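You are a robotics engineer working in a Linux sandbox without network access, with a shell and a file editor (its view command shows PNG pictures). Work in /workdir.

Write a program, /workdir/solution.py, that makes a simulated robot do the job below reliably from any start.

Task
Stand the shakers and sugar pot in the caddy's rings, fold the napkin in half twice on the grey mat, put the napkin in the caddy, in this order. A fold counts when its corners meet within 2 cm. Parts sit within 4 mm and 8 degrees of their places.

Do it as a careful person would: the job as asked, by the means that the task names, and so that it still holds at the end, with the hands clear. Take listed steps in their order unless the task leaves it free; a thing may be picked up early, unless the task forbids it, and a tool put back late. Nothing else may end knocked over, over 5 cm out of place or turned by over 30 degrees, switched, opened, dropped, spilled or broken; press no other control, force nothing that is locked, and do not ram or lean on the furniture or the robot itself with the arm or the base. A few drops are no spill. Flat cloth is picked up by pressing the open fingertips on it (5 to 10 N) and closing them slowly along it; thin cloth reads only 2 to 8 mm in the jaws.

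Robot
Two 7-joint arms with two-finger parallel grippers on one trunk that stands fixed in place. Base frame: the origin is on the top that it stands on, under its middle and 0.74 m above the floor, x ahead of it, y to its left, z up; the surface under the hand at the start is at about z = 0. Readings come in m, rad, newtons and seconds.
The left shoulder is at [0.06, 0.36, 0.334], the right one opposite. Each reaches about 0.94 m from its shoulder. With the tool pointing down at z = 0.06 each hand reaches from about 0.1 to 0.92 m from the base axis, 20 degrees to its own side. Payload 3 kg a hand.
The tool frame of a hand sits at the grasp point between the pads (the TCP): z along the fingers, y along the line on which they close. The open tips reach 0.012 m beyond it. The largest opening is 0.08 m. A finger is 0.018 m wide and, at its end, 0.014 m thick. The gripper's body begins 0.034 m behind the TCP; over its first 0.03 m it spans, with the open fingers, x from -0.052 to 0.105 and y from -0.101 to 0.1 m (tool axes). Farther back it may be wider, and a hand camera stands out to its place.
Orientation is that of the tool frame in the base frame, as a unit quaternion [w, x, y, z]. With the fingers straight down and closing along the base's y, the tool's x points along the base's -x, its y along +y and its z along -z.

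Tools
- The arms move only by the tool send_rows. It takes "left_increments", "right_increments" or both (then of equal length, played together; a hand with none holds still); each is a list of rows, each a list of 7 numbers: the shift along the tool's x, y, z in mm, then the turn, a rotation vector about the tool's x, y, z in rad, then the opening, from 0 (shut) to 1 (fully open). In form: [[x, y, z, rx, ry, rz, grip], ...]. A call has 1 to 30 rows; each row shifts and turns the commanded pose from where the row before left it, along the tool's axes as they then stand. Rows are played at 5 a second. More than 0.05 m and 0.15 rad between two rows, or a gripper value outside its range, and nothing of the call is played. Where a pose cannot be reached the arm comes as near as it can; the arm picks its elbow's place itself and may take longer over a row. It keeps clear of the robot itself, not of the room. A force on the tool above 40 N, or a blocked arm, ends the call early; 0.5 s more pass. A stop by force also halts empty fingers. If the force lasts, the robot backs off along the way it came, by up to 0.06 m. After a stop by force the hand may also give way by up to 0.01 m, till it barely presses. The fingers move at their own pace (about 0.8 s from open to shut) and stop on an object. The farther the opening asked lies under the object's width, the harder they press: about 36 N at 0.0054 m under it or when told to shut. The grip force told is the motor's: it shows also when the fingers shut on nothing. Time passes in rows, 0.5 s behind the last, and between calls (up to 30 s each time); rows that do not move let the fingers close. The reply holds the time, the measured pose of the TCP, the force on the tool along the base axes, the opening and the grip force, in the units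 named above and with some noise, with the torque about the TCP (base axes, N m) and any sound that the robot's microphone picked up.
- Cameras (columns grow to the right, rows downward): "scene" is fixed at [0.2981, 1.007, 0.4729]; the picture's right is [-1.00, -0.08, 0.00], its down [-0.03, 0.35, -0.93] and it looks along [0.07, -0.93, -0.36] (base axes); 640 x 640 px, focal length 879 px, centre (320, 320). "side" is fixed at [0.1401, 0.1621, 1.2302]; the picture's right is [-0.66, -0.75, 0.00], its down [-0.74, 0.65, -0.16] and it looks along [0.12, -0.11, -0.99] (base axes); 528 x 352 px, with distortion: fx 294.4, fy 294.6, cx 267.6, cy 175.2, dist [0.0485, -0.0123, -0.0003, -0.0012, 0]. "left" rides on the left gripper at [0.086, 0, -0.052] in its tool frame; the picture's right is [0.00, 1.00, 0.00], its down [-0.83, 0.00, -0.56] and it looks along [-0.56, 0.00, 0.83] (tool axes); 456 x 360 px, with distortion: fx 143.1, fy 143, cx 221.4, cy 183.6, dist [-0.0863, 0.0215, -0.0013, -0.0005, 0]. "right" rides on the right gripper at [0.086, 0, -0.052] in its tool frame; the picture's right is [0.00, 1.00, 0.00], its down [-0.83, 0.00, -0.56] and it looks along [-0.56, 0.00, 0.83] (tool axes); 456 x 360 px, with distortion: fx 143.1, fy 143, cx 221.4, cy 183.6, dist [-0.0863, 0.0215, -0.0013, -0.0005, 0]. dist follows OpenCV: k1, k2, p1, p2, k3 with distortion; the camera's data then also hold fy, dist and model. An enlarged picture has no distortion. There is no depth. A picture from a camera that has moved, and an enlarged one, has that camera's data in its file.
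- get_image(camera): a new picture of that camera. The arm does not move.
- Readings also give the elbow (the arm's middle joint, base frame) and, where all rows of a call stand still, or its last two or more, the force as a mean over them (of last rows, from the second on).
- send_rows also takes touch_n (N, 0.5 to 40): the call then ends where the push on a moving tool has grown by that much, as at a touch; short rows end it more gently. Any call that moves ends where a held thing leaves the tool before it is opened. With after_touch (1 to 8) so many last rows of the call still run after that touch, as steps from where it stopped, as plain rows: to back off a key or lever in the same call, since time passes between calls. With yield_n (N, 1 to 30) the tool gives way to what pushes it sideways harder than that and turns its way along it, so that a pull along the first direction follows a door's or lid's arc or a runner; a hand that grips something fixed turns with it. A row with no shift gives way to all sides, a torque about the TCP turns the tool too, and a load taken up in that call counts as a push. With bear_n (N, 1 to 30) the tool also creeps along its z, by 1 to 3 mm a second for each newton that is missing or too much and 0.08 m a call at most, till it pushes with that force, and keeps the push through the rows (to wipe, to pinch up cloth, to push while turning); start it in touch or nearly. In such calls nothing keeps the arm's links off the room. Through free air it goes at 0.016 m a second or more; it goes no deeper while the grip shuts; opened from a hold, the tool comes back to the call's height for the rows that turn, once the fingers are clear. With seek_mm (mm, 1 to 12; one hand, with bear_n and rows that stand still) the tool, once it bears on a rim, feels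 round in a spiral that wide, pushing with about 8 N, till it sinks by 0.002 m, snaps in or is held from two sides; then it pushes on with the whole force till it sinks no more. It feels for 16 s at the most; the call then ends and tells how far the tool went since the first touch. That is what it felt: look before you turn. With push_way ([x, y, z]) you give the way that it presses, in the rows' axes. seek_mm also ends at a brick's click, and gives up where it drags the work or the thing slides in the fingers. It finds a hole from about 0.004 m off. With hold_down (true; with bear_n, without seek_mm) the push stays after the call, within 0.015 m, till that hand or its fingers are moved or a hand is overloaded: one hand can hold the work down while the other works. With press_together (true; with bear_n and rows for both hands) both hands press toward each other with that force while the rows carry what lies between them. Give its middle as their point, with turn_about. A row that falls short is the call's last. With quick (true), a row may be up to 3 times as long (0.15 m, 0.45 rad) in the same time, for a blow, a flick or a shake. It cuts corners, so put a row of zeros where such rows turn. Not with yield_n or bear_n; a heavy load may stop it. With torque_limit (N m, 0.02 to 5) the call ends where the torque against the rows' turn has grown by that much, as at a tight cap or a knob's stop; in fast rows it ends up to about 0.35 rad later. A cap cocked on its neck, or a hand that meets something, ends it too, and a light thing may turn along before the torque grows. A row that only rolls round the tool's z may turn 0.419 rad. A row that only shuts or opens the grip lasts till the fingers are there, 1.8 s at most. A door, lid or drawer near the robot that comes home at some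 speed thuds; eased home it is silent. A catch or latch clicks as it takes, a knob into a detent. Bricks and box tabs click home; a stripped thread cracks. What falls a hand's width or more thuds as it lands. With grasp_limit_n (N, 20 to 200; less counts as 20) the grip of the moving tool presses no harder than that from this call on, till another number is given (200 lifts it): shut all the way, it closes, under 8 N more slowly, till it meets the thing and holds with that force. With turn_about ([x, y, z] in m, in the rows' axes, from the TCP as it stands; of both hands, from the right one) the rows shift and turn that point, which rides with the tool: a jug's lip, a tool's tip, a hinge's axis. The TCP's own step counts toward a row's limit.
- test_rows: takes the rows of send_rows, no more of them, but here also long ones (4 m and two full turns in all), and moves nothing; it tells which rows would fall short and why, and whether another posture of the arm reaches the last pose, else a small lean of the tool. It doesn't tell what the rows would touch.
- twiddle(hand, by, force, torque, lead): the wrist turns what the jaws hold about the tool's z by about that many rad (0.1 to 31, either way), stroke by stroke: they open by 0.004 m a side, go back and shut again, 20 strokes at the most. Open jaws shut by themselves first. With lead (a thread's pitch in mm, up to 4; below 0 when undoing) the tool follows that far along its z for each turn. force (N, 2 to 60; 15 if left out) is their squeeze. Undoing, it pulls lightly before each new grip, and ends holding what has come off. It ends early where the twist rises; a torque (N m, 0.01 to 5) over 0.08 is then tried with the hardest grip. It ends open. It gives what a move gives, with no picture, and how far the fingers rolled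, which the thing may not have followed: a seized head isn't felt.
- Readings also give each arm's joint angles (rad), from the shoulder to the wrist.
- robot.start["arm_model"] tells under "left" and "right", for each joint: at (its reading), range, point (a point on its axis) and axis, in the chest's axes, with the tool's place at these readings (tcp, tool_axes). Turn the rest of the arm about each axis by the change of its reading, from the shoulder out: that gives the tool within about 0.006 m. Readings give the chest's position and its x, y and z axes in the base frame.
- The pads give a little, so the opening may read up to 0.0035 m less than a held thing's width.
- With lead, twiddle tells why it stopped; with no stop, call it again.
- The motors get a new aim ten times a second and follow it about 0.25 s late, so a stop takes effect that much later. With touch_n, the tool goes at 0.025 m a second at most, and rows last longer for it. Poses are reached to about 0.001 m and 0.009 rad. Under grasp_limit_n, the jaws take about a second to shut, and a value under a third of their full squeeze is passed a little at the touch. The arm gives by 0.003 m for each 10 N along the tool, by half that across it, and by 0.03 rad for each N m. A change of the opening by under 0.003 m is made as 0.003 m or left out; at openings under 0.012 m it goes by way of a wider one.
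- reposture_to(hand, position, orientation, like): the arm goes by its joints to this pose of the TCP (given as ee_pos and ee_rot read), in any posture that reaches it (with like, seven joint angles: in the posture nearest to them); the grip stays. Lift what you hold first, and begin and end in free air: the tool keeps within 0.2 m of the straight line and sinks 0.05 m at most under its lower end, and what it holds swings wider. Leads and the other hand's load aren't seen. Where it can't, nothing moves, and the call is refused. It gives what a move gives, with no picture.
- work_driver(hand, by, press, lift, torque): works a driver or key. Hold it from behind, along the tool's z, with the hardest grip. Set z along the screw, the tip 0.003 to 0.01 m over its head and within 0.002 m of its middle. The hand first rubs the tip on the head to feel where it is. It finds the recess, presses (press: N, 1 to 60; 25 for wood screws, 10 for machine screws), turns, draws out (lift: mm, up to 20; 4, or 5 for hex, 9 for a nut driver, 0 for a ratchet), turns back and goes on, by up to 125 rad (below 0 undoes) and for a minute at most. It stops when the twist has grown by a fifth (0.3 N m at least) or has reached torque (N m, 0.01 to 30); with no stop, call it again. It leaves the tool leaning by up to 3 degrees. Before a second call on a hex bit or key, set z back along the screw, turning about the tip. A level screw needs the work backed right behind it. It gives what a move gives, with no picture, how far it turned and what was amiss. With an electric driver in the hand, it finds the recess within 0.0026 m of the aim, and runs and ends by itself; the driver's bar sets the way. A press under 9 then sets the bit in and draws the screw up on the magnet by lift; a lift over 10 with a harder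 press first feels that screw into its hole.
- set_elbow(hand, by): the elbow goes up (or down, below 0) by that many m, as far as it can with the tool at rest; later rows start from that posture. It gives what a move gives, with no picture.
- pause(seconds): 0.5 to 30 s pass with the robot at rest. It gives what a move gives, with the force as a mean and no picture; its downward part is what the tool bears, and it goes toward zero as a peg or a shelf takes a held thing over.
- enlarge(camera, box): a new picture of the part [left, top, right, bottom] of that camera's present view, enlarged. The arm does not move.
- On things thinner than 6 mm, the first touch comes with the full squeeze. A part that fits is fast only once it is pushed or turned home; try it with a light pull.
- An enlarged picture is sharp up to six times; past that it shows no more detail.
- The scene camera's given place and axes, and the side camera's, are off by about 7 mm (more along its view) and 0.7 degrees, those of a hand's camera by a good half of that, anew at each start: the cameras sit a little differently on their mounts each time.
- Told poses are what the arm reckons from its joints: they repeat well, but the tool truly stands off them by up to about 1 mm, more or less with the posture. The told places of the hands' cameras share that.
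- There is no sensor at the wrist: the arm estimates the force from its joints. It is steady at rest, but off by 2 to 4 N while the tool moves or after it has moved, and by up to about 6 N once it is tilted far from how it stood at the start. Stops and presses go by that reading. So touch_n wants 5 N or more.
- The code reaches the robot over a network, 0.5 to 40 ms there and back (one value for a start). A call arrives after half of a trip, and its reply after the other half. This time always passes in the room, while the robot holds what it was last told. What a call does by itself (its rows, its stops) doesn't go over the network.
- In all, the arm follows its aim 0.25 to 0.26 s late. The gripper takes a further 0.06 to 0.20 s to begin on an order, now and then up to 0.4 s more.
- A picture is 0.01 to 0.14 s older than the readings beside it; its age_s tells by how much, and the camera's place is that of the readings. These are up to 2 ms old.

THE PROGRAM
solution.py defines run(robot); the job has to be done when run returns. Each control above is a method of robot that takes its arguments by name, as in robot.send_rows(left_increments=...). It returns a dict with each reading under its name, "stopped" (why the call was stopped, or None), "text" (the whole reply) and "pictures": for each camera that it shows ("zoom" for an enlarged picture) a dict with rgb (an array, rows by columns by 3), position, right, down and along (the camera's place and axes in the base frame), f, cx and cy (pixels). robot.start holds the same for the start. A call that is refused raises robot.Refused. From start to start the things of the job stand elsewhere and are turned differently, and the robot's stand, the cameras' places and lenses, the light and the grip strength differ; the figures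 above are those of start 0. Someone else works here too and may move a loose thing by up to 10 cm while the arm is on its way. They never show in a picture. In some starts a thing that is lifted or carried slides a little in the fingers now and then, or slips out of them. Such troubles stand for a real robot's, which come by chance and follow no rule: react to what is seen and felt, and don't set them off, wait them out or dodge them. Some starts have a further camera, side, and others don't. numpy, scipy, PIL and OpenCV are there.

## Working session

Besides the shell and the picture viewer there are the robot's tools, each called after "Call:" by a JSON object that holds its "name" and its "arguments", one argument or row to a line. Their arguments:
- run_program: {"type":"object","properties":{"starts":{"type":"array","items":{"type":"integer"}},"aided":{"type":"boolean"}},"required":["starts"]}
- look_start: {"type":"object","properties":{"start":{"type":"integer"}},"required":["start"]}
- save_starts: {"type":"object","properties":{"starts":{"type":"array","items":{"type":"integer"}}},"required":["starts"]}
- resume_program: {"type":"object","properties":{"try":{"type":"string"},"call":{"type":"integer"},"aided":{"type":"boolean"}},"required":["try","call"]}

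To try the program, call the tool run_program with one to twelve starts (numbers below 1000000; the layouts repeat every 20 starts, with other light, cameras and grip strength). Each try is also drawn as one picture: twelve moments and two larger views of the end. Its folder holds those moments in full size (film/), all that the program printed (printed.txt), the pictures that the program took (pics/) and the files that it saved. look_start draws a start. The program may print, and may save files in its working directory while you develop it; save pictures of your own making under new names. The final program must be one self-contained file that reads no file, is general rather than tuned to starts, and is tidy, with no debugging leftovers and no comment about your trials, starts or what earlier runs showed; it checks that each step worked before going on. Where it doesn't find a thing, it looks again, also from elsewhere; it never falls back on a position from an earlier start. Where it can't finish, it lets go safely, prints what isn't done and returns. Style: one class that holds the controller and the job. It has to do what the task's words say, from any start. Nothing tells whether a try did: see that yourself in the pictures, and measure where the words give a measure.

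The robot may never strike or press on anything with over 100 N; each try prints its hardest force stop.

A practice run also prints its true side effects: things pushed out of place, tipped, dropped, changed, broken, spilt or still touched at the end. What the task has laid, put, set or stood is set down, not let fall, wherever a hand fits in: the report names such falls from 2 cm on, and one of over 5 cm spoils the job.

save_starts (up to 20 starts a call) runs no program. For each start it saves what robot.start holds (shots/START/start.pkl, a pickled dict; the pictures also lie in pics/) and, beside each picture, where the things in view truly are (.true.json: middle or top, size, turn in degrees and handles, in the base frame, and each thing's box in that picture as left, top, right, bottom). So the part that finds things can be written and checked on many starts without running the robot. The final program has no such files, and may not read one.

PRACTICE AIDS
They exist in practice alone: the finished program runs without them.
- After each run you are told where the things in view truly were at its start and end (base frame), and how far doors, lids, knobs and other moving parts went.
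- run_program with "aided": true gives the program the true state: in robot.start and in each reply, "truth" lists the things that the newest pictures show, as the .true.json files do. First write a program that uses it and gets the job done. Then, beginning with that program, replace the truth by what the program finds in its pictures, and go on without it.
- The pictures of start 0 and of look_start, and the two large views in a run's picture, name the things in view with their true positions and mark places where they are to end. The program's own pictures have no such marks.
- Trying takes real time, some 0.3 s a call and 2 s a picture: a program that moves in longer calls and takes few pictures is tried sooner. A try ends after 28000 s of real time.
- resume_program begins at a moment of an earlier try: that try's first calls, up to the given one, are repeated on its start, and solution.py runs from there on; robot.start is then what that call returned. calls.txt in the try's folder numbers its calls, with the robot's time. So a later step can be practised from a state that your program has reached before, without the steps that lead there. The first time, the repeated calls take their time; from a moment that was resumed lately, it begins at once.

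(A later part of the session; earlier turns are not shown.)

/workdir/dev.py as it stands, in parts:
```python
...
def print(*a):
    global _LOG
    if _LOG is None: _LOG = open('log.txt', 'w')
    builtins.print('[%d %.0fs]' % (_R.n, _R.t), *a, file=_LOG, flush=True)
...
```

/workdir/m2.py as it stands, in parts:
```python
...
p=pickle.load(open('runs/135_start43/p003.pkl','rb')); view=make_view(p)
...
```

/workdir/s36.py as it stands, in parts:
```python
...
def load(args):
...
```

Call:
{"name": "run_program", "arguments": {
  "starts": [76,77,78,79,80,81,82,83,84,85,86,87],
  "aided": true
}}

```text
start 76: the program ran to its end; ended at 318 s after 148 calls; force stops 0; side effects: none; picture: runs/149_start76/film.png
truly, at the start (base frame, m): shaker middle [0.283, 0.231, 0.037], turned 97.0 degrees; shaker middle [0.336, 0.282, 0.037], turned 86.0 degrees; sugar pot middle [0.38, 0.358, 0.037], turned 58.0 degrees; napkin middle [0.276, 0.108, 0.014], its own corners [[0.219, 0.187, 0.001], [0.19, 0.031, 0.001], [0.351, 0.022, 0.001], [0.353, 0.205, 0.001]], 30% lying open; grey mat top [0.4, -0.285, 0.0], turned 90.0 degrees; caddy top [0.575, 0.125, 0.005], turned 90.0 degrees; caddy middle [0.544, 0.125, 0.013], turned 90.0 degrees
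truly, at the end (base frame, m): shaker middle [0.283, 0.231, 0.037], turned 97.0 degrees; shaker middle [0.336, 0.282, 0.037], turned 86.0 degrees; sugar pot middle [0.38, 0.358, 0.037], turned 58.0 degrees; napkin middle [0.567, 0.122, 0.01], its own corners [[0.491, 0.036, 0.006], [0.509, 0.028, 0.006], [0.49, 0.038, 0.019], [0.487, 0.033, 0.006]], 25% lying open; grey mat top [0.4, -0.285, 0.0], turned 90.0 degrees; caddy top [0.575, 0.125, 0.005], turned 90.0 degrees; caddy middle [0.544, 0.125, 0.013], turned 90.0 degrees

start 77: the program ran to its end; ended at 306 s after 143 calls; force stops 0; side effects: none; picture: runs/149_start77/film.png
truly, at the start (base frame, m): shaker middle [0.285, 0.312, 0.037], turned 127.0 degrees; shaker middle [0.307, 0.252, 0.037], turned 102.0 degrees; sugar pot middle [0.408, 0.34, 0.037], turned 72.0 degrees; napkin middle [0.276, 0.108, 0.014], its own corners [[0.219, 0.187, 0.001], [0.19, 0.031, 0.001], [0.351, 0.022, 0.001], [0.353, 0.205, 0.001]], 30% lying open; grey mat top [0.4, -0.285, 0.0], turned 90.0 degrees; caddy top [0.575, 0.125, 0.005], turned 90.0 degrees; caddy middle [0.544, 0.125, 0.013], turned 90.0 degrees
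truly, at the end (base frame, m): shaker middle [0.285, 0.312, 0.037], turned 127.0 degrees; shaker middle [0.307, 0.252, 0.037], turned 102.0 degrees; sugar pot middle [0.408, 0.34, 0.037], turned 72.0 degrees; napkin middle [0.569, 0.136, 0.01], its own corners [[0.478, 0.07, 0.006], [0.494, 0.055, 0.006], [0.483, 0.062, 0.016], [0.475, 0.071, 0.006]], 26% lying open; grey mat top [0.4, -0.285, 0.0], turned 90.0 degrees; caddy top [0.575, 0.125, 0.005], turned 90.0 degrees; caddy middle [0.544, 0.125, 0.013], turned 90.0 degrees

start 78: the program ran to its end; ended at 333 s after 154 calls; force stops 0; side effects: none; picture: runs/149_start78/film.png
truly, at the start (base frame, m): shaker middle [0.084, 0.174, 0.037], turned 84.0 degrees; shaker middle [0.333, 0.239, 0.037], turned 96.0 degrees; sugar pot middle [0.33, 0.323, 0.037], turned 101.0 degrees; napkin middle [0.276, 0.108, 0.014], its own corners [[0.219, 0.187, 0.001], [0.19, 0.031, 0.001], [0.351, 0.022, 0.001], [0.353, 0.205, 0.001]], 30% lying open; grey mat top [0.4, -0.285, 0.0], turned 90.0 degrees; caddy top [0.575, 0.125, 0.005], turned 90.0 degrees; caddy middle [0.544, 0.125, 0.013], turned 90.0 degrees
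truly, at the end (base frame, m): shaker middle [0.084, 0.174, 0.037], turned 84.0 degrees; shaker middle [0.333, 0.239, 0.037], turned 96.0 degrees; sugar pot middle [0.33, 0.323, 0.037], turned 101.0 degrees; napkin middle [0.576, 0.117, 0.01], its own corners [[0.507, 0.021, 0.008], [0.518, 0.022, 0.006], [0.507, 0.028, 0.015], [0.501, 0.033, 0.006]], 26% lying open; grey mat top [0.4, -0.285, 0.0], turned 90.0 degrees; caddy top [0.575, 0.125, 0.005], turned 90.0 degrees; caddy middle [0.544, 0.125, 0.013], turned 90.0 degrees

start 79: the program ran to its end; ended at 299 s after 143 calls; force stops 0; side effects: none; picture: runs/149_start79/film.png
truly, at the start (base frame, m): shaker middle [0.257, 0.33, 0.037], turned 62.0 degrees; shaker middle [0.253, 0.26, 0.037], turned 97.0 degrees; sugar pot middle [0.367, 0.325, 0.037], turned 73.0 degrees; napkin middle [0.276, 0.108, 0.014], its own corners [[0.219, 0.187, 0.001], [0.19, 0.031, 0.001], [0.351, 0.022, 0.001], [0.353, 0.205, 0.001]], 30% lying open; grey mat top [0.4, -0.285, 0.0], turned 90.0 degrees; caddy top [0.575, 0.125, 0.005], turned 90.0 degrees; caddy middle [0.544, 0.125, 0.013], turned 90.0 degrees
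truly, at the end (base frame, m): shaker middle [0.257, 0.33, 0.037], turned 62.0 degrees; shaker middle [0.253, 0.26, 0.037], turned 97.0 degrees; sugar pot middle [0.367, 0.325, 0.037], turned 73.0 degrees; napkin middle [0.572, 0.123, 0.011], its own corners [[0.506, 0.04, 0.006], [0.52, 0.03, 0.006], [0.492, 0.039, 0.011], [0.486, 0.038, 0.006]], 25% lying open; grey mat top [0.4, -0.285, 0.0], turned 90.0 degrees; caddy top [0.575, 0.125, 0.005], turned 90.0 degrees; caddy middle [0.544, 0.125, 0.013], turned 90.0 degrees

start 80: the program ran to its end; ended at 352 s after 163 calls; force stops 0; side effects: none; picture: runs/149_start80/film.png
truly, at the start (base frame, m): shaker middle [0.137, 0.21, 0.037], turned 102.0 degrees; shaker middle [0.464, 0.287, 0.037], turned 108.0 degrees; sugar pot middle [0.249, 0.316, 0.037], turned 91.0 degrees; napkin middle [0.276, 0.108, 0.014], its own corners [[0.219, 0.187, 0.001], [0.19, 0.031, 0.001], [0.351, 0.022, 0.001], [0.353, 0.205, 0.001]], 30% lying open; grey mat top [0.4, -0.285, 0.0], turned 90.0 degrees; caddy top [0.575, 0.125, 0.005], turned 90.0 degrees; caddy middle [0.544, 0.125, 0.013], turned 90.0 degrees
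truly, at the end (base frame, m): shaker middle [0.137, 0.21, 0.037], turned 102.0 degrees; shaker middle [0.464, 0.287, 0.037], turned 108.0 degrees; sugar pot middle [0.249, 0.316, 0.037], turned 91.0 degrees; napkin middle [0.575, 0.127, 0.012], its own corners [[0.483, 0.052, 0.006], [0.508, 0.041, 0.006], [0.49, 0.054, 0.014], [0.49, 0.056, 0.013]], 24% lying open; grey mat top [0.4, -0.285, 0.0], turned 90.0 degrees; caddy top [0.575, 0.125, 0.005], turned 90.0 degrees; caddy middle [0.544, 0.125, 0.013], turned 90.0 degrees

start 81: the program ran to its end; ended at 307 s after 141 calls; force stops 0; side effects: none; picture: runs/149_start81/film.png
truly, at the start (base frame, m): shaker middle [0.232, 0.28, 0.037], turned 112.0 degrees; shaker middle [0.421, 0.312, 0.037], turned 122.0 degrees; sugar pot middle [0.34, 0.346, 0.037], turned 117.0 degrees; napkin middle [0.276, 0.108, 0.014], its own corners [[0.219, 0.187, 0.001], [0.19, 0.031, 0.001], [0.351, 0.022, 0.001], [0.353, 0.205, 0.001]], 30% lying open; grey mat top [0.4, -0.285, 0.0], turned 90.0 degrees; caddy top [0.575, 0.125, 0.005], turned 90.0 degrees; caddy middle [0.544, 0.125, 0.013], turned 90.0 degrees
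truly, at the end (base frame, m): shaker middle [0.232, 0.28, 0.037], turned 112.0 degrees; shaker middle [0.421, 0.312, 0.037], turned 122.0 degrees; sugar pot middle [0.34, 0.346, 0.037], turned 117.0 degrees; napkin middle [0.585, 0.122, 0.011], its own corners [[0.527, 0.023, 0.007], [0.53, 0.029, 0.006], [0.542, 0.021, 0.019], [0.528, 0.025, 0.016]], 25% lying open; grey mat top [0.4, -0.285, 0.0], turned 90.0 degrees; caddy top [0.575, 0.125, 0.005], turned 90.0 degrees; caddy middle [0.544, 0.125, 0.013], turned 90.0 degrees

start 82: the program ran to its end; ended at 322 s after 150 calls; force stops 0; side effects: none; picture: runs/149_start82/film.png
truly, at the start (base frame, m): shaker middle [0.093, 0.122, 0.037], turned 121.0 degrees; shaker middle [0.362, 0.236, 0.037], turned 91.0 degrees; sugar pot middle [0.284, 0.255, 0.037], turned 125.0 degrees; napkin middle [0.276, 0.108, 0.014], its own corners [[0.219, 0.187, 0.001], [0.19, 0.031, 0.001], [0.351, 0.022, 0.001], [0.353, 0.205, 0.001]], 30% lying open; grey mat top [0.4, -0.285, 0.0], turned 90.0 degrees; caddy top [0.575, 0.125, 0.005], turned 90.0 degrees; caddy middle [0.544, 0.125, 0.013], turned 90.0 degrees
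truly, at the end (base frame, m): shaker middle [0.093, 0.122, 0.037], turned 121.0 degrees; shaker middle [0.362, 0.236, 0.037], turned 91.0 degrees; sugar pot middle [0.284, 0.255, 0.037], turned 125.0 degrees; napkin middle [0.564, 0.125, 0.011], its own corners [[0.479, 0.04, 0.006], [0.495, 0.034, 0.006], [0.487, 0.043, 0.011], [0.487, 0.044, 0.007]], 25% lying open; grey mat top [0.4, -0.285, 0.0], turned 90.0 degrees; caddy top [0.575, 0.125, 0.005], turned 90.0 degrees; caddy middle [0.544, 0.125, 0.013], turned 90.0 degrees

start 83: the program ran to its end; ended at 357 s after 162 calls; force stops 0; side effects: none; picture: runs/149_start83/film.png
truly, at the start (base frame, m): shaker middle [0.132, 0.166, 0.037], turned 78.0 degrees; shaker middle [0.346, 0.255, 0.037], turned 122.0 degrees; sugar pot middle [0.369, 0.358, 0.037], turned 122.0 degrees; napkin middle [0.276, 0.108, 0.014], its own corners [[0.219, 0.187, 0.001], [0.19, 0.031, 0.001], [0.351, 0.022, 0.001], [0.353, 0.205, 0.001]], 30% lying open; grey mat top [0.4, -0.285, 0.0], turned 90.0 degrees; caddy top [0.575, 0.125, 0.005], turned 90.0 degrees; caddy middle [0.544, 0.125, 0.013], turned 90.0 degrees
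truly, at the end (base frame, m): shaker middle [0.132, 0.166, 0.037], turned 78.0 degrees; shaker middle [0.346, 0.255, 0.037], turned 122.0 degrees; sugar pot middle [0.369, 0.358, 0.037], turned 122.0 degrees; napkin middle [0.568, 0.12, 0.01], its own corners [[0.492, 0.027, 0.006], [0.51, 0.032, 0.006], [0.492, 0.036, 0.02], [0.487, 0.037, 0.006]], 26% lying open; grey mat top [0.4, -0.285, 0.0], turned 90.0 degrees; caddy top [0.575, 0.125, 0.005], turned 90.0 degrees; caddy middle [0.544, 0.125, 0.013], turned 90.0 degrees

start 84: the program ran to its end; ended at 308 s after 142 calls; force stops 0; side effects: none; picture: runs/149_start84/film.png
truly, at the start (base frame, m): shaker middle [0.144, 0.21, 0.037], turned 123.0 degrees; shaker middle [0.272, 0.238, 0.037], turned 83.0 degrees; sugar pot middle [0.324, 0.335, 0.037], turned 128.0 degrees; napkin middle [0.276, 0.108, 0.014], its own corners [[0.219, 0.187, 0.001], [0.19, 0.031, 0.001], [0.351, 0.022, 0.001], [0.353, 0.205, 0.001]], 30% lying open; grey mat top [0.4, -0.285, 0.0], turned 90.0 degrees; caddy top [0.575, 0.125, 0.005], turned 90.0 degrees; caddy middle [0.544, 0.125, 0.013], turned 90.0 degrees
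truly, at the end (base frame, m): shaker middle [0.144, 0.21, 0.037], turned 123.0 degrees; shaker middle [0.272, 0.238, 0.037], turned 83.0 degrees; sugar pot middle [0.324, 0.335, 0.037], turned 128.0 degrees; napkin middle [0.569, 0.127, 0.011], its own corners [[0.499, 0.035, 0.006], [0.51, 0.04, 0.006], [0.498, 0.04, 0.012], [0.488, 0.041, 0.006]], 24% lying open; grey mat top [0.4, -0.285, 0.0], turned 90.0 degrees; caddy top [0.575, 0.125, 0.005], turned 90.0 degrees; caddy middle [0.544, 0.125, 0.013], turned 90.0 degrees

start 85: the program ran to its end; ended at 301 s after 142 calls; force stops 0; side effects: none; picture: runs/149_start85/film.png
truly, at the start (base frame, m): shaker middle [0.239, 0.242, 0.037], turned 112.0 degrees; shaker middle [0.349, 0.246, 0.037], turned 105.0 degrees; sugar pot middle [0.331, 0.344, 0.037], turned 70.0 degrees; napkin middle [0.276, 0.108, 0.014], its own corners [[0.219, 0.187, 0.001], [0.19, 0.031, 0.001], [0.351, 0.022, 0.001], [0.353, 0.205, 0.001]], 30% lying open; grey mat top [0.4, -0.285, 0.0], turned 90.0 degrees; caddy top [0.575, 0.125, 0.005], turned 90.0 degrees; caddy middle [0.544, 0.125, 0.013], turned 90.0 degrees
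truly, at the end (base frame, m): shaker middle [0.239, 0.242, 0.037], turned 112.0 degrees; shaker middle [0.349, 0.246, 0.037], turned 105.0 degrees; sugar pot middle [0.331, 0.344, 0.037], turned 70.0 degrees; napkin middle [0.574, 0.125, 0.01], its own corners [[0.485, 0.05, 0.006], [0.506, 0.039, 0.006], [0.49, 0.046, 0.014], [0.488, 0.047, 0.006]], 25% lying open; grey mat top [0.4, -0.285, 0.0], turned 90.0 degrees; caddy top [0.575, 0.125, 0.005], turned 90.0 degrees; caddy middle [0.544, 0.125, 0.013], turned 90.0 degrees

start 86: the program ran to its end; ended at 355 s after 160 calls; force stops 0; side effects: none; picture: runs/149_start86/film.png
truly, at the start (base frame, m): shaker middle [0.125, 0.162, 0.037], turned 93.0 degrees; shaker middle [0.314, 0.233, 0.037], turned 103.0 degrees; sugar pot middle [0.402, 0.348, 0.037], turned 111.0 degrees; napkin middle [0.276, 0.108, 0.014], its own corners [[0.219, 0.187, 0.001], [0.19, 0.031, 0.001], [0.351, 0.022, 0.001], [0.353, 0.205, 0.001]], 30% lying open; grey mat top [0.4, -0.285, 0.0], turned 90.0 degrees; caddy top [0.575, 0.125, 0.005], turned 90.0 degrees; caddy middle [0.544, 0.125, 0.013], turned 90.0 degrees
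truly, at the end (base frame, m): shaker middle [0.125, 0.162, 0.037], turned 93.0 degrees; shaker middle [0.314, 0.233, 0.037], turned 103.0 degrees; sugar pot middle [0.402, 0.348, 0.037], turned 111.0 degrees; napkin middle [0.565, 0.118, 0.012], its own corners [[0.488, 0.027, 0.006], [0.501, 0.048, 0.006], [0.496, 0.024, 0.019], [0.49, 0.018, 0.006]], 25% lying open; grey mat top [0.4, -0.285, 0.0], turned 90.0 degrees; caddy top [0.575, 0.125, 0.005], turned 90.0 degrees; caddy middle [0.544, 0.125, 0.013], turned 90.0 degrees

start 87: the program ran to its end; ended at 301 s after 142 calls; force stops 0; side effects: none; picture: runs/149_start87/film.png
truly, at the start (base frame, m): shaker middle [0.125, 0.198, 0.037], turned 65.0 degrees; shaker middle [0.418, 0.291, 0.037], turned 123.0 degrees; sugar pot middle [0.285, 0.267, 0.037], turned 100.0 degrees; napkin middle [0.276, 0.108, 0.014], its own corners [[0.219, 0.187, 0.001], [0.19, 0.031, 0.001], [0.351, 0.022, 0.001], [0.353, 0.205, 0.001]], 30% lying open; grey mat top [0.4, -0.285, 0.0], turned 90.0 degrees; caddy top [0.575, 0.125, 0.005], turned 90.0 degrees; caddy middle [0.544, 0.125, 0.013], turned 90.0 degrees
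truly, at the end (base frame, m): shaker middle [0.125, 0.198, 0.037], turned 65.0 degrees; shaker middle [0.418, 0.291, 0.037], turned 123.0 degrees; sugar pot middle [0.285, 0.267, 0.037], turned 100.0 degrees; napkin middle [0.573, 0.119, 0.011], its own corners [[0.493, 0.041, 0.006], [0.515, 0.025, 0.006], [0.497, 0.03, 0.011], [0.491, 0.037, 0.007]], 25% lying open; grey mat top [0.4, -0.285, 0.0], turned 90.0 degrees; caddy top [0.575, 0.125, 0.005], turned 90.0 degrees; caddy middle [0.544, 0.125, 0.013], turned 90.0 degrees
```

```bash
cd /workdir && python3 s44.py 149; cat s44.py | head -60
```

```text
149_76 0 f1 ( -9, -6)(-18, -6) mat (-11, -6)(-13,-10)( -4, -1,15) 19 16 tray (-18,  8)(-22,  5)(-19, 10,13) 25 22 [3.0, 2.7, 3.8] n31 
149_77 0 f1 ( -6, -3)(-13,  2) mat ( -7, -5)(-14,  0)(  3, -6,14) 22 18 tray (-16, 15)(-19, 16)(-11,  7,10) 24 24 [2.6, 2.4, 3.0] n30 
149_78 0 f1 (-11, -1)(-16,  4) mat (-11, -2)(-17,  3)( -7, -1,12) 17 17 tray (-11, -1)(-17, 11)(-11,  6, 9) 20 20 [3.0, 2.5, 3.2] n32 
149_79 0 f1 ( -6,-11)( -8, -3) mat ( -5,-12)(-25,-11)(-20,-12, 5) 27 27 tray (-14, 10)(-34,  8)(-28,  9, 5) 34 34 [3.0, 2.4, 4.8] n30 
149_80 0 f1 ( -8, -9)(-10, -1) mat ( -9,-10)(  0, -1)(  2, -4,11) 16 13 tray (-25, 11)(-18, 15)(-18, 13, 8) 27 27 [3.1, 4.1, 2.9] n35 
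149_81 0 f1 ( -8,-10)(-11,  1) mat ( -1,-16)( -4,-13)( 16,-18,14) 27 24 tray ( -3, -6)( -2, -4)( 12, -8,13) 19 15 [6.1, 3.5, 3.4] n29 T
149_82 0 f1 ( -7, -5)( -9, -6) mat ( -8, -6)( -2,  0)(  4, -1,11) 16 13 tray (-16,  6)( -8, 10)( -8,  9, 5) 17 17 [4.0, 2.7, 3.6] n32 
149_83 0 f1 ( -8,-10)(-11,  3) mat ( -6,-18)( -7,-13)( 10,-14,17) 24 18 tray (-18, -5)(-23,  5)(-18,  4,14) 23 23 [3.4, 7.5, 2.7] n33 
149_84 0 f1 ( -9, -7)(-13,  0) mat ( -9, -7)(-20,  4)( -9,  0, 8) 20 20 tray (-11, -5)(-22,  1)(-12,  0, 6) 22 22 [3.5, 3.0, 3.2] n30 
149_85 0 f1 ( -9, -7)(-15, -2) mat (-11, -8)(-10, -7)(  7, -7,14) 22 18 tray (-21, 11)(-18,  8)(-16,  7, 8) 23 23 [4.7, 2.7, 3.0] n30 
149_86 0 f1 ( -7,-12)(-13, -2) mat ( -7,-18)( -5,-20)( 13,-17,16) 26 21 tray (-13,-21)(-11,-30)( -5,-24,13) 31 31 [4.2, 2.7, 4.0] n33 
149_87 0 f1 (-11, -6)(-16, -3) mat (-12, -8)(-13, -9)( -4, -5,15) 17 15 tray (-22, 16)(-24, 12)(-18,  5, 5) 27 27 [2.9, 2.4, 2.9] n30 
0 mat 12 ( -8,-10)(-11, -6)(  1, -7,12) 15 12 sd [[3, 5], [7, 7], [10, 6]] pass 5 8
0 tray 12 (-16,  3)(-18,  5)(-13,  3, 9) 18 18 sd [[6, 11], [8, 12], [9, 10]] pass 2 2
# s44.py runs: fold 1, mat and tray states relative to A
import sys,numpy as np,re
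from s36 import load
f=lambda v:'%3d,%3d'%tuple(np.round(v[:2]))
sp=lambda K,n=3:np.linalg.norm((K[:,None]-K)[...,:n],axis=2).max()
st=lambda K:'(%s)(%s)(%s,%2d)'%(f(K[1]-K[0]),f(K[2]-K[0]),f(K[3]-K[0]),K[3,2]-K[0,2])+' %2d %2d'%(sp(K),sp(K,2)) if K is not None else 'none'
G={}
for d,V,K1,K2,K3,E,L in sorted(load([a for a in sys.argv[1:] if a[0]!='-']),key=lambda r:r[1]):
    w=[l for l in L if 'w pinch' in l]; w=[round(float(x)*1000,1) for l in w[-2:] for x in re.findall(r'0\.\d+',l.split('w pinch')[1])]
    if '-q' not in sys.argv: print(d[14:].replace('start',''),V,'f1 (%s)(%s)'%(f(K1[1]-K1[0]),f(K1[2]-K1[3])),'mat',st(K2),'tray',st(K3),w,'n%d'%sum('] open' in l for l in L),'T'*sum('Trouble' in l for l in L))
    G.setdefault(V,[]).append((K2-K2[0],None if K3 is None else K3-K3[0]))
for V,g in G.items():
    for i,n in enumerate(('mat','tray')):
        S=[x[i] for x in g if x[i] is not None]; M=np.array([K for K in S if np.abs(K).max()<45])
        print(V,n,len(g),st(M.mean(0)),'sd',M.std(0)[1:,:2].round().astype(int).tolist(),'pass',sum(sp(K)<=20 for K in S),sum(sp(K,2)<=20 for K in S))
```

```bash
cd /workdir && for s in 76 77 79 80 82 86; do echo == $s; grep -E "^K (tray|laid|seen2)|^w (stack|draw|set)|top score|Trouble" runs/149_start$s/printed.txt | tail -16 | cut -c1-170; done
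```

```text
== 76
== 77
== 79
== 80
== 82
== 86
```

```bash
cd /workdir && for s in 76 77 79 80 82 86; do echo == $s; grep -E "\] (K (tray|laid|seen2)|w (stack|draw|set)|top score|Trouble)" runs/149_start$s/printed.txt | tail -14 | cut -c1-150; done; grep -n "def trueK" -A14 dev.py
```

```text
== 76
== 77
== 79
== 80
== 82
== 86
53:def trueK(job, tag, look=True):
54-    T = _R.r.get_image(camera='side' if 'side' in _R.start['pictures'] else 'scene').get('truth') if look else _R.truth
55-    if look: _R.n += 1
56-    for t in T or []:
57-        if t['name'] == 'napkin':
58-            K = np.array(t['own_corners']); g = [round(length(K[i] - K[j]) * 1000) for i, j in ((0,1),(2,3),(0,3),(1,2),(0,2),(1,3))]
59-            print('K', tag, (K * 1000).round().astype(int).tolist(), 'open', t['lies_open'], 'top', t['top_z'], 'gaps', g); return K
60-def skip_things(job):
61-    job.find_workplace(); job.locate_caddy(); job.filled = {0, 1, 2}
62-def snap(job, point, half, cam='scene'):
63-    v = make_view(_R.start['pictures'][cam]); c = project(v, np.array(point, float)); r = v['f'] * half / length(point - v['eye'])
64-    size = np.array(v['rgb'].shape[1::-1]); box = np.r_[np.clip(c - r, 0, size - 20), np.clip(c + r, 20, size)]
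65-    job.robot.enlarge(camera=cam, box=box.astype(int).tolist())
66-def between(job): return (job.position('left') + job.position('right')) / 2
67-def variant(first):
```

```bash
cd /workdir && tail -45 runs/149_start77/printed.txt | cut -c1-170
```

```text
(no output)
```

```bash
cd /workdir && ls runs/149_start77/ ; sed -n 1,25p s36.py; ls -la runs/149_start77/*.txt
```

```text
calls.txt
film
film.png
log.txt
p004.pkl
p006.pkl
p008.pkl
p010.pkl
p014.pkl
p016.pkl
p019.pkl
p020.pkl
p022.pkl
p029.pkl
p037.pkl
p041.pkl
p042.pkl
p053.pkl
p054.pkl
p072.pkl
p080.pkl
p083.pkl
p084.pkl
p087.pkl
p088.pkl
p090.pkl
p092.pkl
p107.pkl
p112.pkl
p115.pkl
p125.pkl
p127.pkl
p129.pkl
p133.pkl
p135.pkl
p139.pkl
p141.pkl
p143.pkl
pics
printed.txt
solution.py
start.pkl
state.pkl
# s36.py runs: edge lengths after fold 1 against the x offsets after fold 2 and in the tray
import sys,glob,re,ast,numpy as np
def load(args):
  for d in sorted(sum([glob.glob(f'/workdir/runs/{a}_*') for a in args],[]),key=lambda d:(d[:17],int(d.split('start')[1]))):
    try: L=open(d+'/log.txt').read().split('\n')
    except: continue
    E=[];tcp=None;V=''
    for l in L:
        m=re.search(r'K (\w+) (\[\[.*\]\])',l)
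        if m: E.append((m.group(1),np.array(ast.literal_eval(m.group(2)),float),tcp))
        elif '] tcp ' in l: tcp=np.array(ast.literal_eval(l.split('tcp ')[1]))*1000
        elif '] VAR' in l: V=l.split('VAR')[1].strip()
    tags=[e[0] for e in E]
    if 'seen2' not in tags or 'seen1' not in tags: continue
    i=tags.index('seen2'); j=max(k for k in range(i) if tags[k]=='seen1'); h=max(k for k in range(j) if tags[k]=='held'); K,T=E[h][1:]
    B=np.argmin(np.linalg.norm(K-T[0],axis=1)); C=np.argmin(np.linalg.norm(K-T[1],axis=1)); A,D=sorted(set(range(4))-{B,C},key=lambda k:E[j][1][k,0])[:2]
    o=[A,B,C,D]; last=max(k for k in range(len(E)) if tags[k]=='seen2')
    yield d,V,E[j][1][o],E[i][1][o],(E[last][1][o] if last>i else None),[(t,K[o]) for t,K,_ in E],L
if __name__=='__main__':
  R=[]
  for d,V,K1,K2,K3,E,L in load([a for a in sys.argv[1:] if a[0]!='-']):
    if K3 is None or np.abs(K2-K2[0]).max()>45: continue
    n=np.linalg.norm; s=lambda K:(K[1]-K[0]+K[2]-K[3])[0]
    r=[n((K1[3]-K1[0])[:2]),n((K1[2]-K1[1])[:2]),(K1[1]-K1[0])[0],(K1[2]-K1[3])[0],(K2[1]-K2[0])[0],(K2[2]-K2[3])[0],s(K2),s(K3)]; R.append(r)
    if '-q' not in sys.argv: print(d[14:],V,np.round(r).astype(int))
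-rw-r--r-- 1 agent agent 2926 Jan  1  1970 runs/149_start77/calls.txt
-rw-r--r-- 1 agent agent 7835 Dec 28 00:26 runs/149_start77/log.txt
-rw-r--r-- 1 agent agent    0 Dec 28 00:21 runs/149_start77/printed.txt
```

```bash
cd /workdir && cat > s45.py <<'EOF'
# s45.py run: squaring steps, all relative to the true A
import sys,re,ast,numpy as np
from s36 import load
f=lambda v:'%3d,%3d'%tuple(np.round(v[:2]))
sp=lambda K,n=3:np.linalg.norm((K[:,None]-K)[...,:n],axis=2).max()
for d,V,K1,K2,K3,E,L in load(sys.argv[1:]):
    Ks=[K for t,K in E if t.startswith('tray')]; i=0; print(d[14:],V)
    for l in L:
        if 'w stack' in l:
            K=Ks[i]; i+=1; p=np.array([float(x) for x in re.findall(r'-?\d+\.?\d*',l.split('w stack')[1])]).reshape(-1,2)
            print('   A(%s) B(%s) C(%s) D(%s,%2d) %2d | outer(%s) top(%s)'%(f(K[0]),f(K[1]-K[0]),f(K[2]-K[0]),f(K[3]-K[0]),K[3,2]-K[0,2],sp(K),f(p[0]-K[0,:2]),f(p[1]-K[0,:2]) if len(p)>1 else None),end=' ')
        elif 'w draw' in l: print('draw')
        elif 'w set' in l: print(l.split('w set')[1])
        elif 'Trouble' in l: print(l)
    print()
EOF
python3 s45.py 149
```

```text
149_start76 0
   A(508, 28) B(-17,  8) C(-20, 10) D(-16, 19,14) 28 | outer(-22,  0) top(-12, 15) draw
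   A(509, 28) B(-18,  8) C(-14,  8) D( -5, 15,16) 22 | outer(-19,  0) top( -1, 11) draw
   A(509, 28) B(-18,  8) C( -4,  4) D(  6, 12,17) 29 | outer(-19,  0) top( 11,  7)  [-22.  -4.]
   A(509, 28) B(-18,  8) C(-22,  5) D(-19, 10,13) 25 | outer(-23,  5) top(-16,  7) 
149_start77 0
   A(494, 55) B(-16, 15) C(-22, 17) D(-13,  6, 7) 27 | outer(-21, -2) top(-12,  1) draw
   A(494, 55) B(-16, 15) C(-19, 16) D( -4,  4, 8) 24 | outer(-18, -2) top( -3, -1)  [-7.  2.]
   A(494, 55) B(-16, 15) C(-19, 16) D(-11,  7,10) 24 | outer(-18, -2) top( -9,  2) 
149_start78 0
   A(518, 22) B(-13,  0) C(-23, 13) D(-18, 11,10) 26 | outer(-25,  1) top(-18, 11) draw
   A(518, 22) B(-11, -1) C(-16, 10) D( -8,  8,12) 18 | outer(-18,  1) top( -7,  8) draw
   A(518, 22) B(-11, -1) C(-15, 10) D(  4,  4,13) 23 | outer(-17,  1) top(  8,  3)  [-17.   0.]
   A(518, 22) B(-11, -1) C(-17, 11) D(-15,  9, 9) 20 | outer(-19,  1) top(-15,  8)  [ 3. -5.]
   A(518, 22) B(-11, -1) C(-17, 11) D(-11,  6, 9) 20 | outer(-19,  0) top(-11,  5) 
149_start79 0
   A(520, 30) B(-15, 10) C(-35,  8) D(-30, 10, 4) 35 | outer(-38,  8) top(-34,  8) draw
   A(520, 30) B(-15, 10) C(-34,  8) D(-29,  7, 3) 34 | outer(-37,  7) top(-34,  5)  [5. 5.]
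   A(520, 30) B(-14, 10) C(-34,  8) D(-28,  9, 5) 34 | outer(-37,  7) top(-32,  8) 
149_start80 0
   A(508, 41) B(-22,  9) C(-13, 11) D(-11,  8, 7) 23 | outer(-20,  0) top( -8,  7) draw
   A(508, 41) B(-22,  9) C(-11, 11) D( -3,  3, 7) 23 | outer(-20,  0) top(  0,  2)  [-12.   1.]
   A(508, 41) B(-23,  9) C(-16, 12) D(-14,  6, 7) 24 | outer(-22,  6) top(-12,  4)  [-2.  5.]
   A(508, 41) B(-25, 11) C(-18, 15) D(-17, 10, 7) 27 | outer(-23,  9) top(-14,  8)  [-2.  5.]
   A(508, 41) B(-25, 11) C(-18, 15) D(-18, 13, 8) 27 | outer(-23, 10) top(-14, 11) 
149_start81 0
   A(529, 29) B( -3, -6) C( -8, -2) D(  1, -3,12) 12 | outer(-13, -6) top( -9, -1) draw
   A(529, 29) B( -3, -6) C( -2, -4) D( 11, -7,13) 18 | outer( -8, -6) top( 10, -5) draw
[136 289s] Trouble: an arm fell short of its aim

149_start82 0
   A(495, 34) B(-15,  7) C( -8, 10) D( -4, 14, 4) 16 | outer(-16,  1) top( -6, 24) draw
   A(495, 34) B(-15,  7) C( -8, 10) D(  5, 10, 3) 20 | outer(-16,  1) top(  3,  6)  [-12.  -2.]
   A(495, 34) B(-15,  7) C( -8, 10) D( -4, 10, 9) 16 | outer(-17,  1) top( -3,  8)  [-6. -4.]
   A(495, 34) B(-16,  6) C( -8, 10) D( -8,  9, 5) 17 | outer(-17,  1) top(-10,  5) 
149_start83 0
   A(510, 32) B(-13, -3) C(-19, 11) D(-13, 14,15) 24 | outer(-19, -3) top( -7, 13) draw
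   A(510, 32) B(-12, -4) C(-11,  8) D( -1, 13,18) 27 | outer(-12, -3) top(  7, 12) draw
   A(510, 32) B(-12, -4) C(-10,  8) D( 10,  9,19) 31 | outer(-11, -3) top( 18,  8)  [-22.  -8.]
   A(510, 32) B(-18, -5) C(-20,  7) D(-13,  5,16) 21 | outer(-19, -4) top( -6,  2)  [-6. -3.]
   A(510, 32) B(-18, -5) C(-22,  7) D(-17,  5,14) 23 | outer(-22, -4) top(-11,  3)  [-3. -4.]
   A(510, 32) B(-18, -5) C(-22,  5) D(-16,  3,14) 22 | outer(-22, -4) top(-10,  2)  [-4. -3.]

149_start84 0
   A(510, 40) B(-11, -5) C(-22,  1) D(-12, -1, 5) 22 | outer(-26, -5) top(-16, -3) draw
   A(510, 40) B(-11, -5) C(-21,  1) D( -5, -5, 4) 21 | outer(-25, -5) top(-11, -7)  [-7.  5.]
   A(510, 40) B(-11, -5) C(-22,  1) D(-12,  0, 6) 22 | outer(-26, -5) top(-16, -2) 
149_start85 0
   A(506, 39) B(-21, 10) C(-21, 11) D(-11, 10, 9) 23 | outer(-22,  0) top(-12,  9) draw
   A(506, 39) B(-21, 11) C(-15,  8) D( -4,  8,11) 23 | outer(-21, -1) top( -3,  6)  [-11.  -4.]
   A(506, 39) B(-21, 11) C(-18,  8) D(-16,  7, 8) 23 | outer(-21,  0) top(-16,  5) 
149_start86 0
   A(501, 48) B(-12,-14) C(-11,-11) D(  2, -7,16) 22 | outer(-12,-13) top(  7, -7) draw
   A(501, 48) B(-12,-13) C( -9,-12) D( 11,-12,16) 28 | outer(-12,-13) top(-13,-17)  [10.  7.]
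   A(501, 48) B(-11,-14) C( -7,-11) D( 18, -8,20) 35 | outer(-11,-13) top(  5, 13)  [ -8. -23.]
   A(501, 48) B(-13,-21) C(-10,-30) D(  8,-32,10) 34 | outer(-13,-29) top(  9,-34)  [-14.   9.]
   A(501, 48) B(-13,-21) C(-10,-30) D( -3,-22,14) 31 | outer(-13,-29) top( -1,-22)  [-4. -4.]
   A(501, 48) B(-13,-21) C(-11,-30) D( -5,-24,13) 31 | outer(-13,-29) top( -4,-24) 
149_start87 0
   A(515, 25) B(-22, 18) C(-24, 18) D(-21, 24,13) 34 | outer(-24, -2) top(-17, 20) draw
   A(515, 25) B(-21, 18) C(-23, 18) D(-13, 20,13) 29 | outer(-23, -2) top(-10, 18)  [ -5. -17.]
   A(515, 25) B(-22, 16) C(-24, 12) D(-18,  5, 5) 27 | outer(-24, -2) top(-20,  1) 
```

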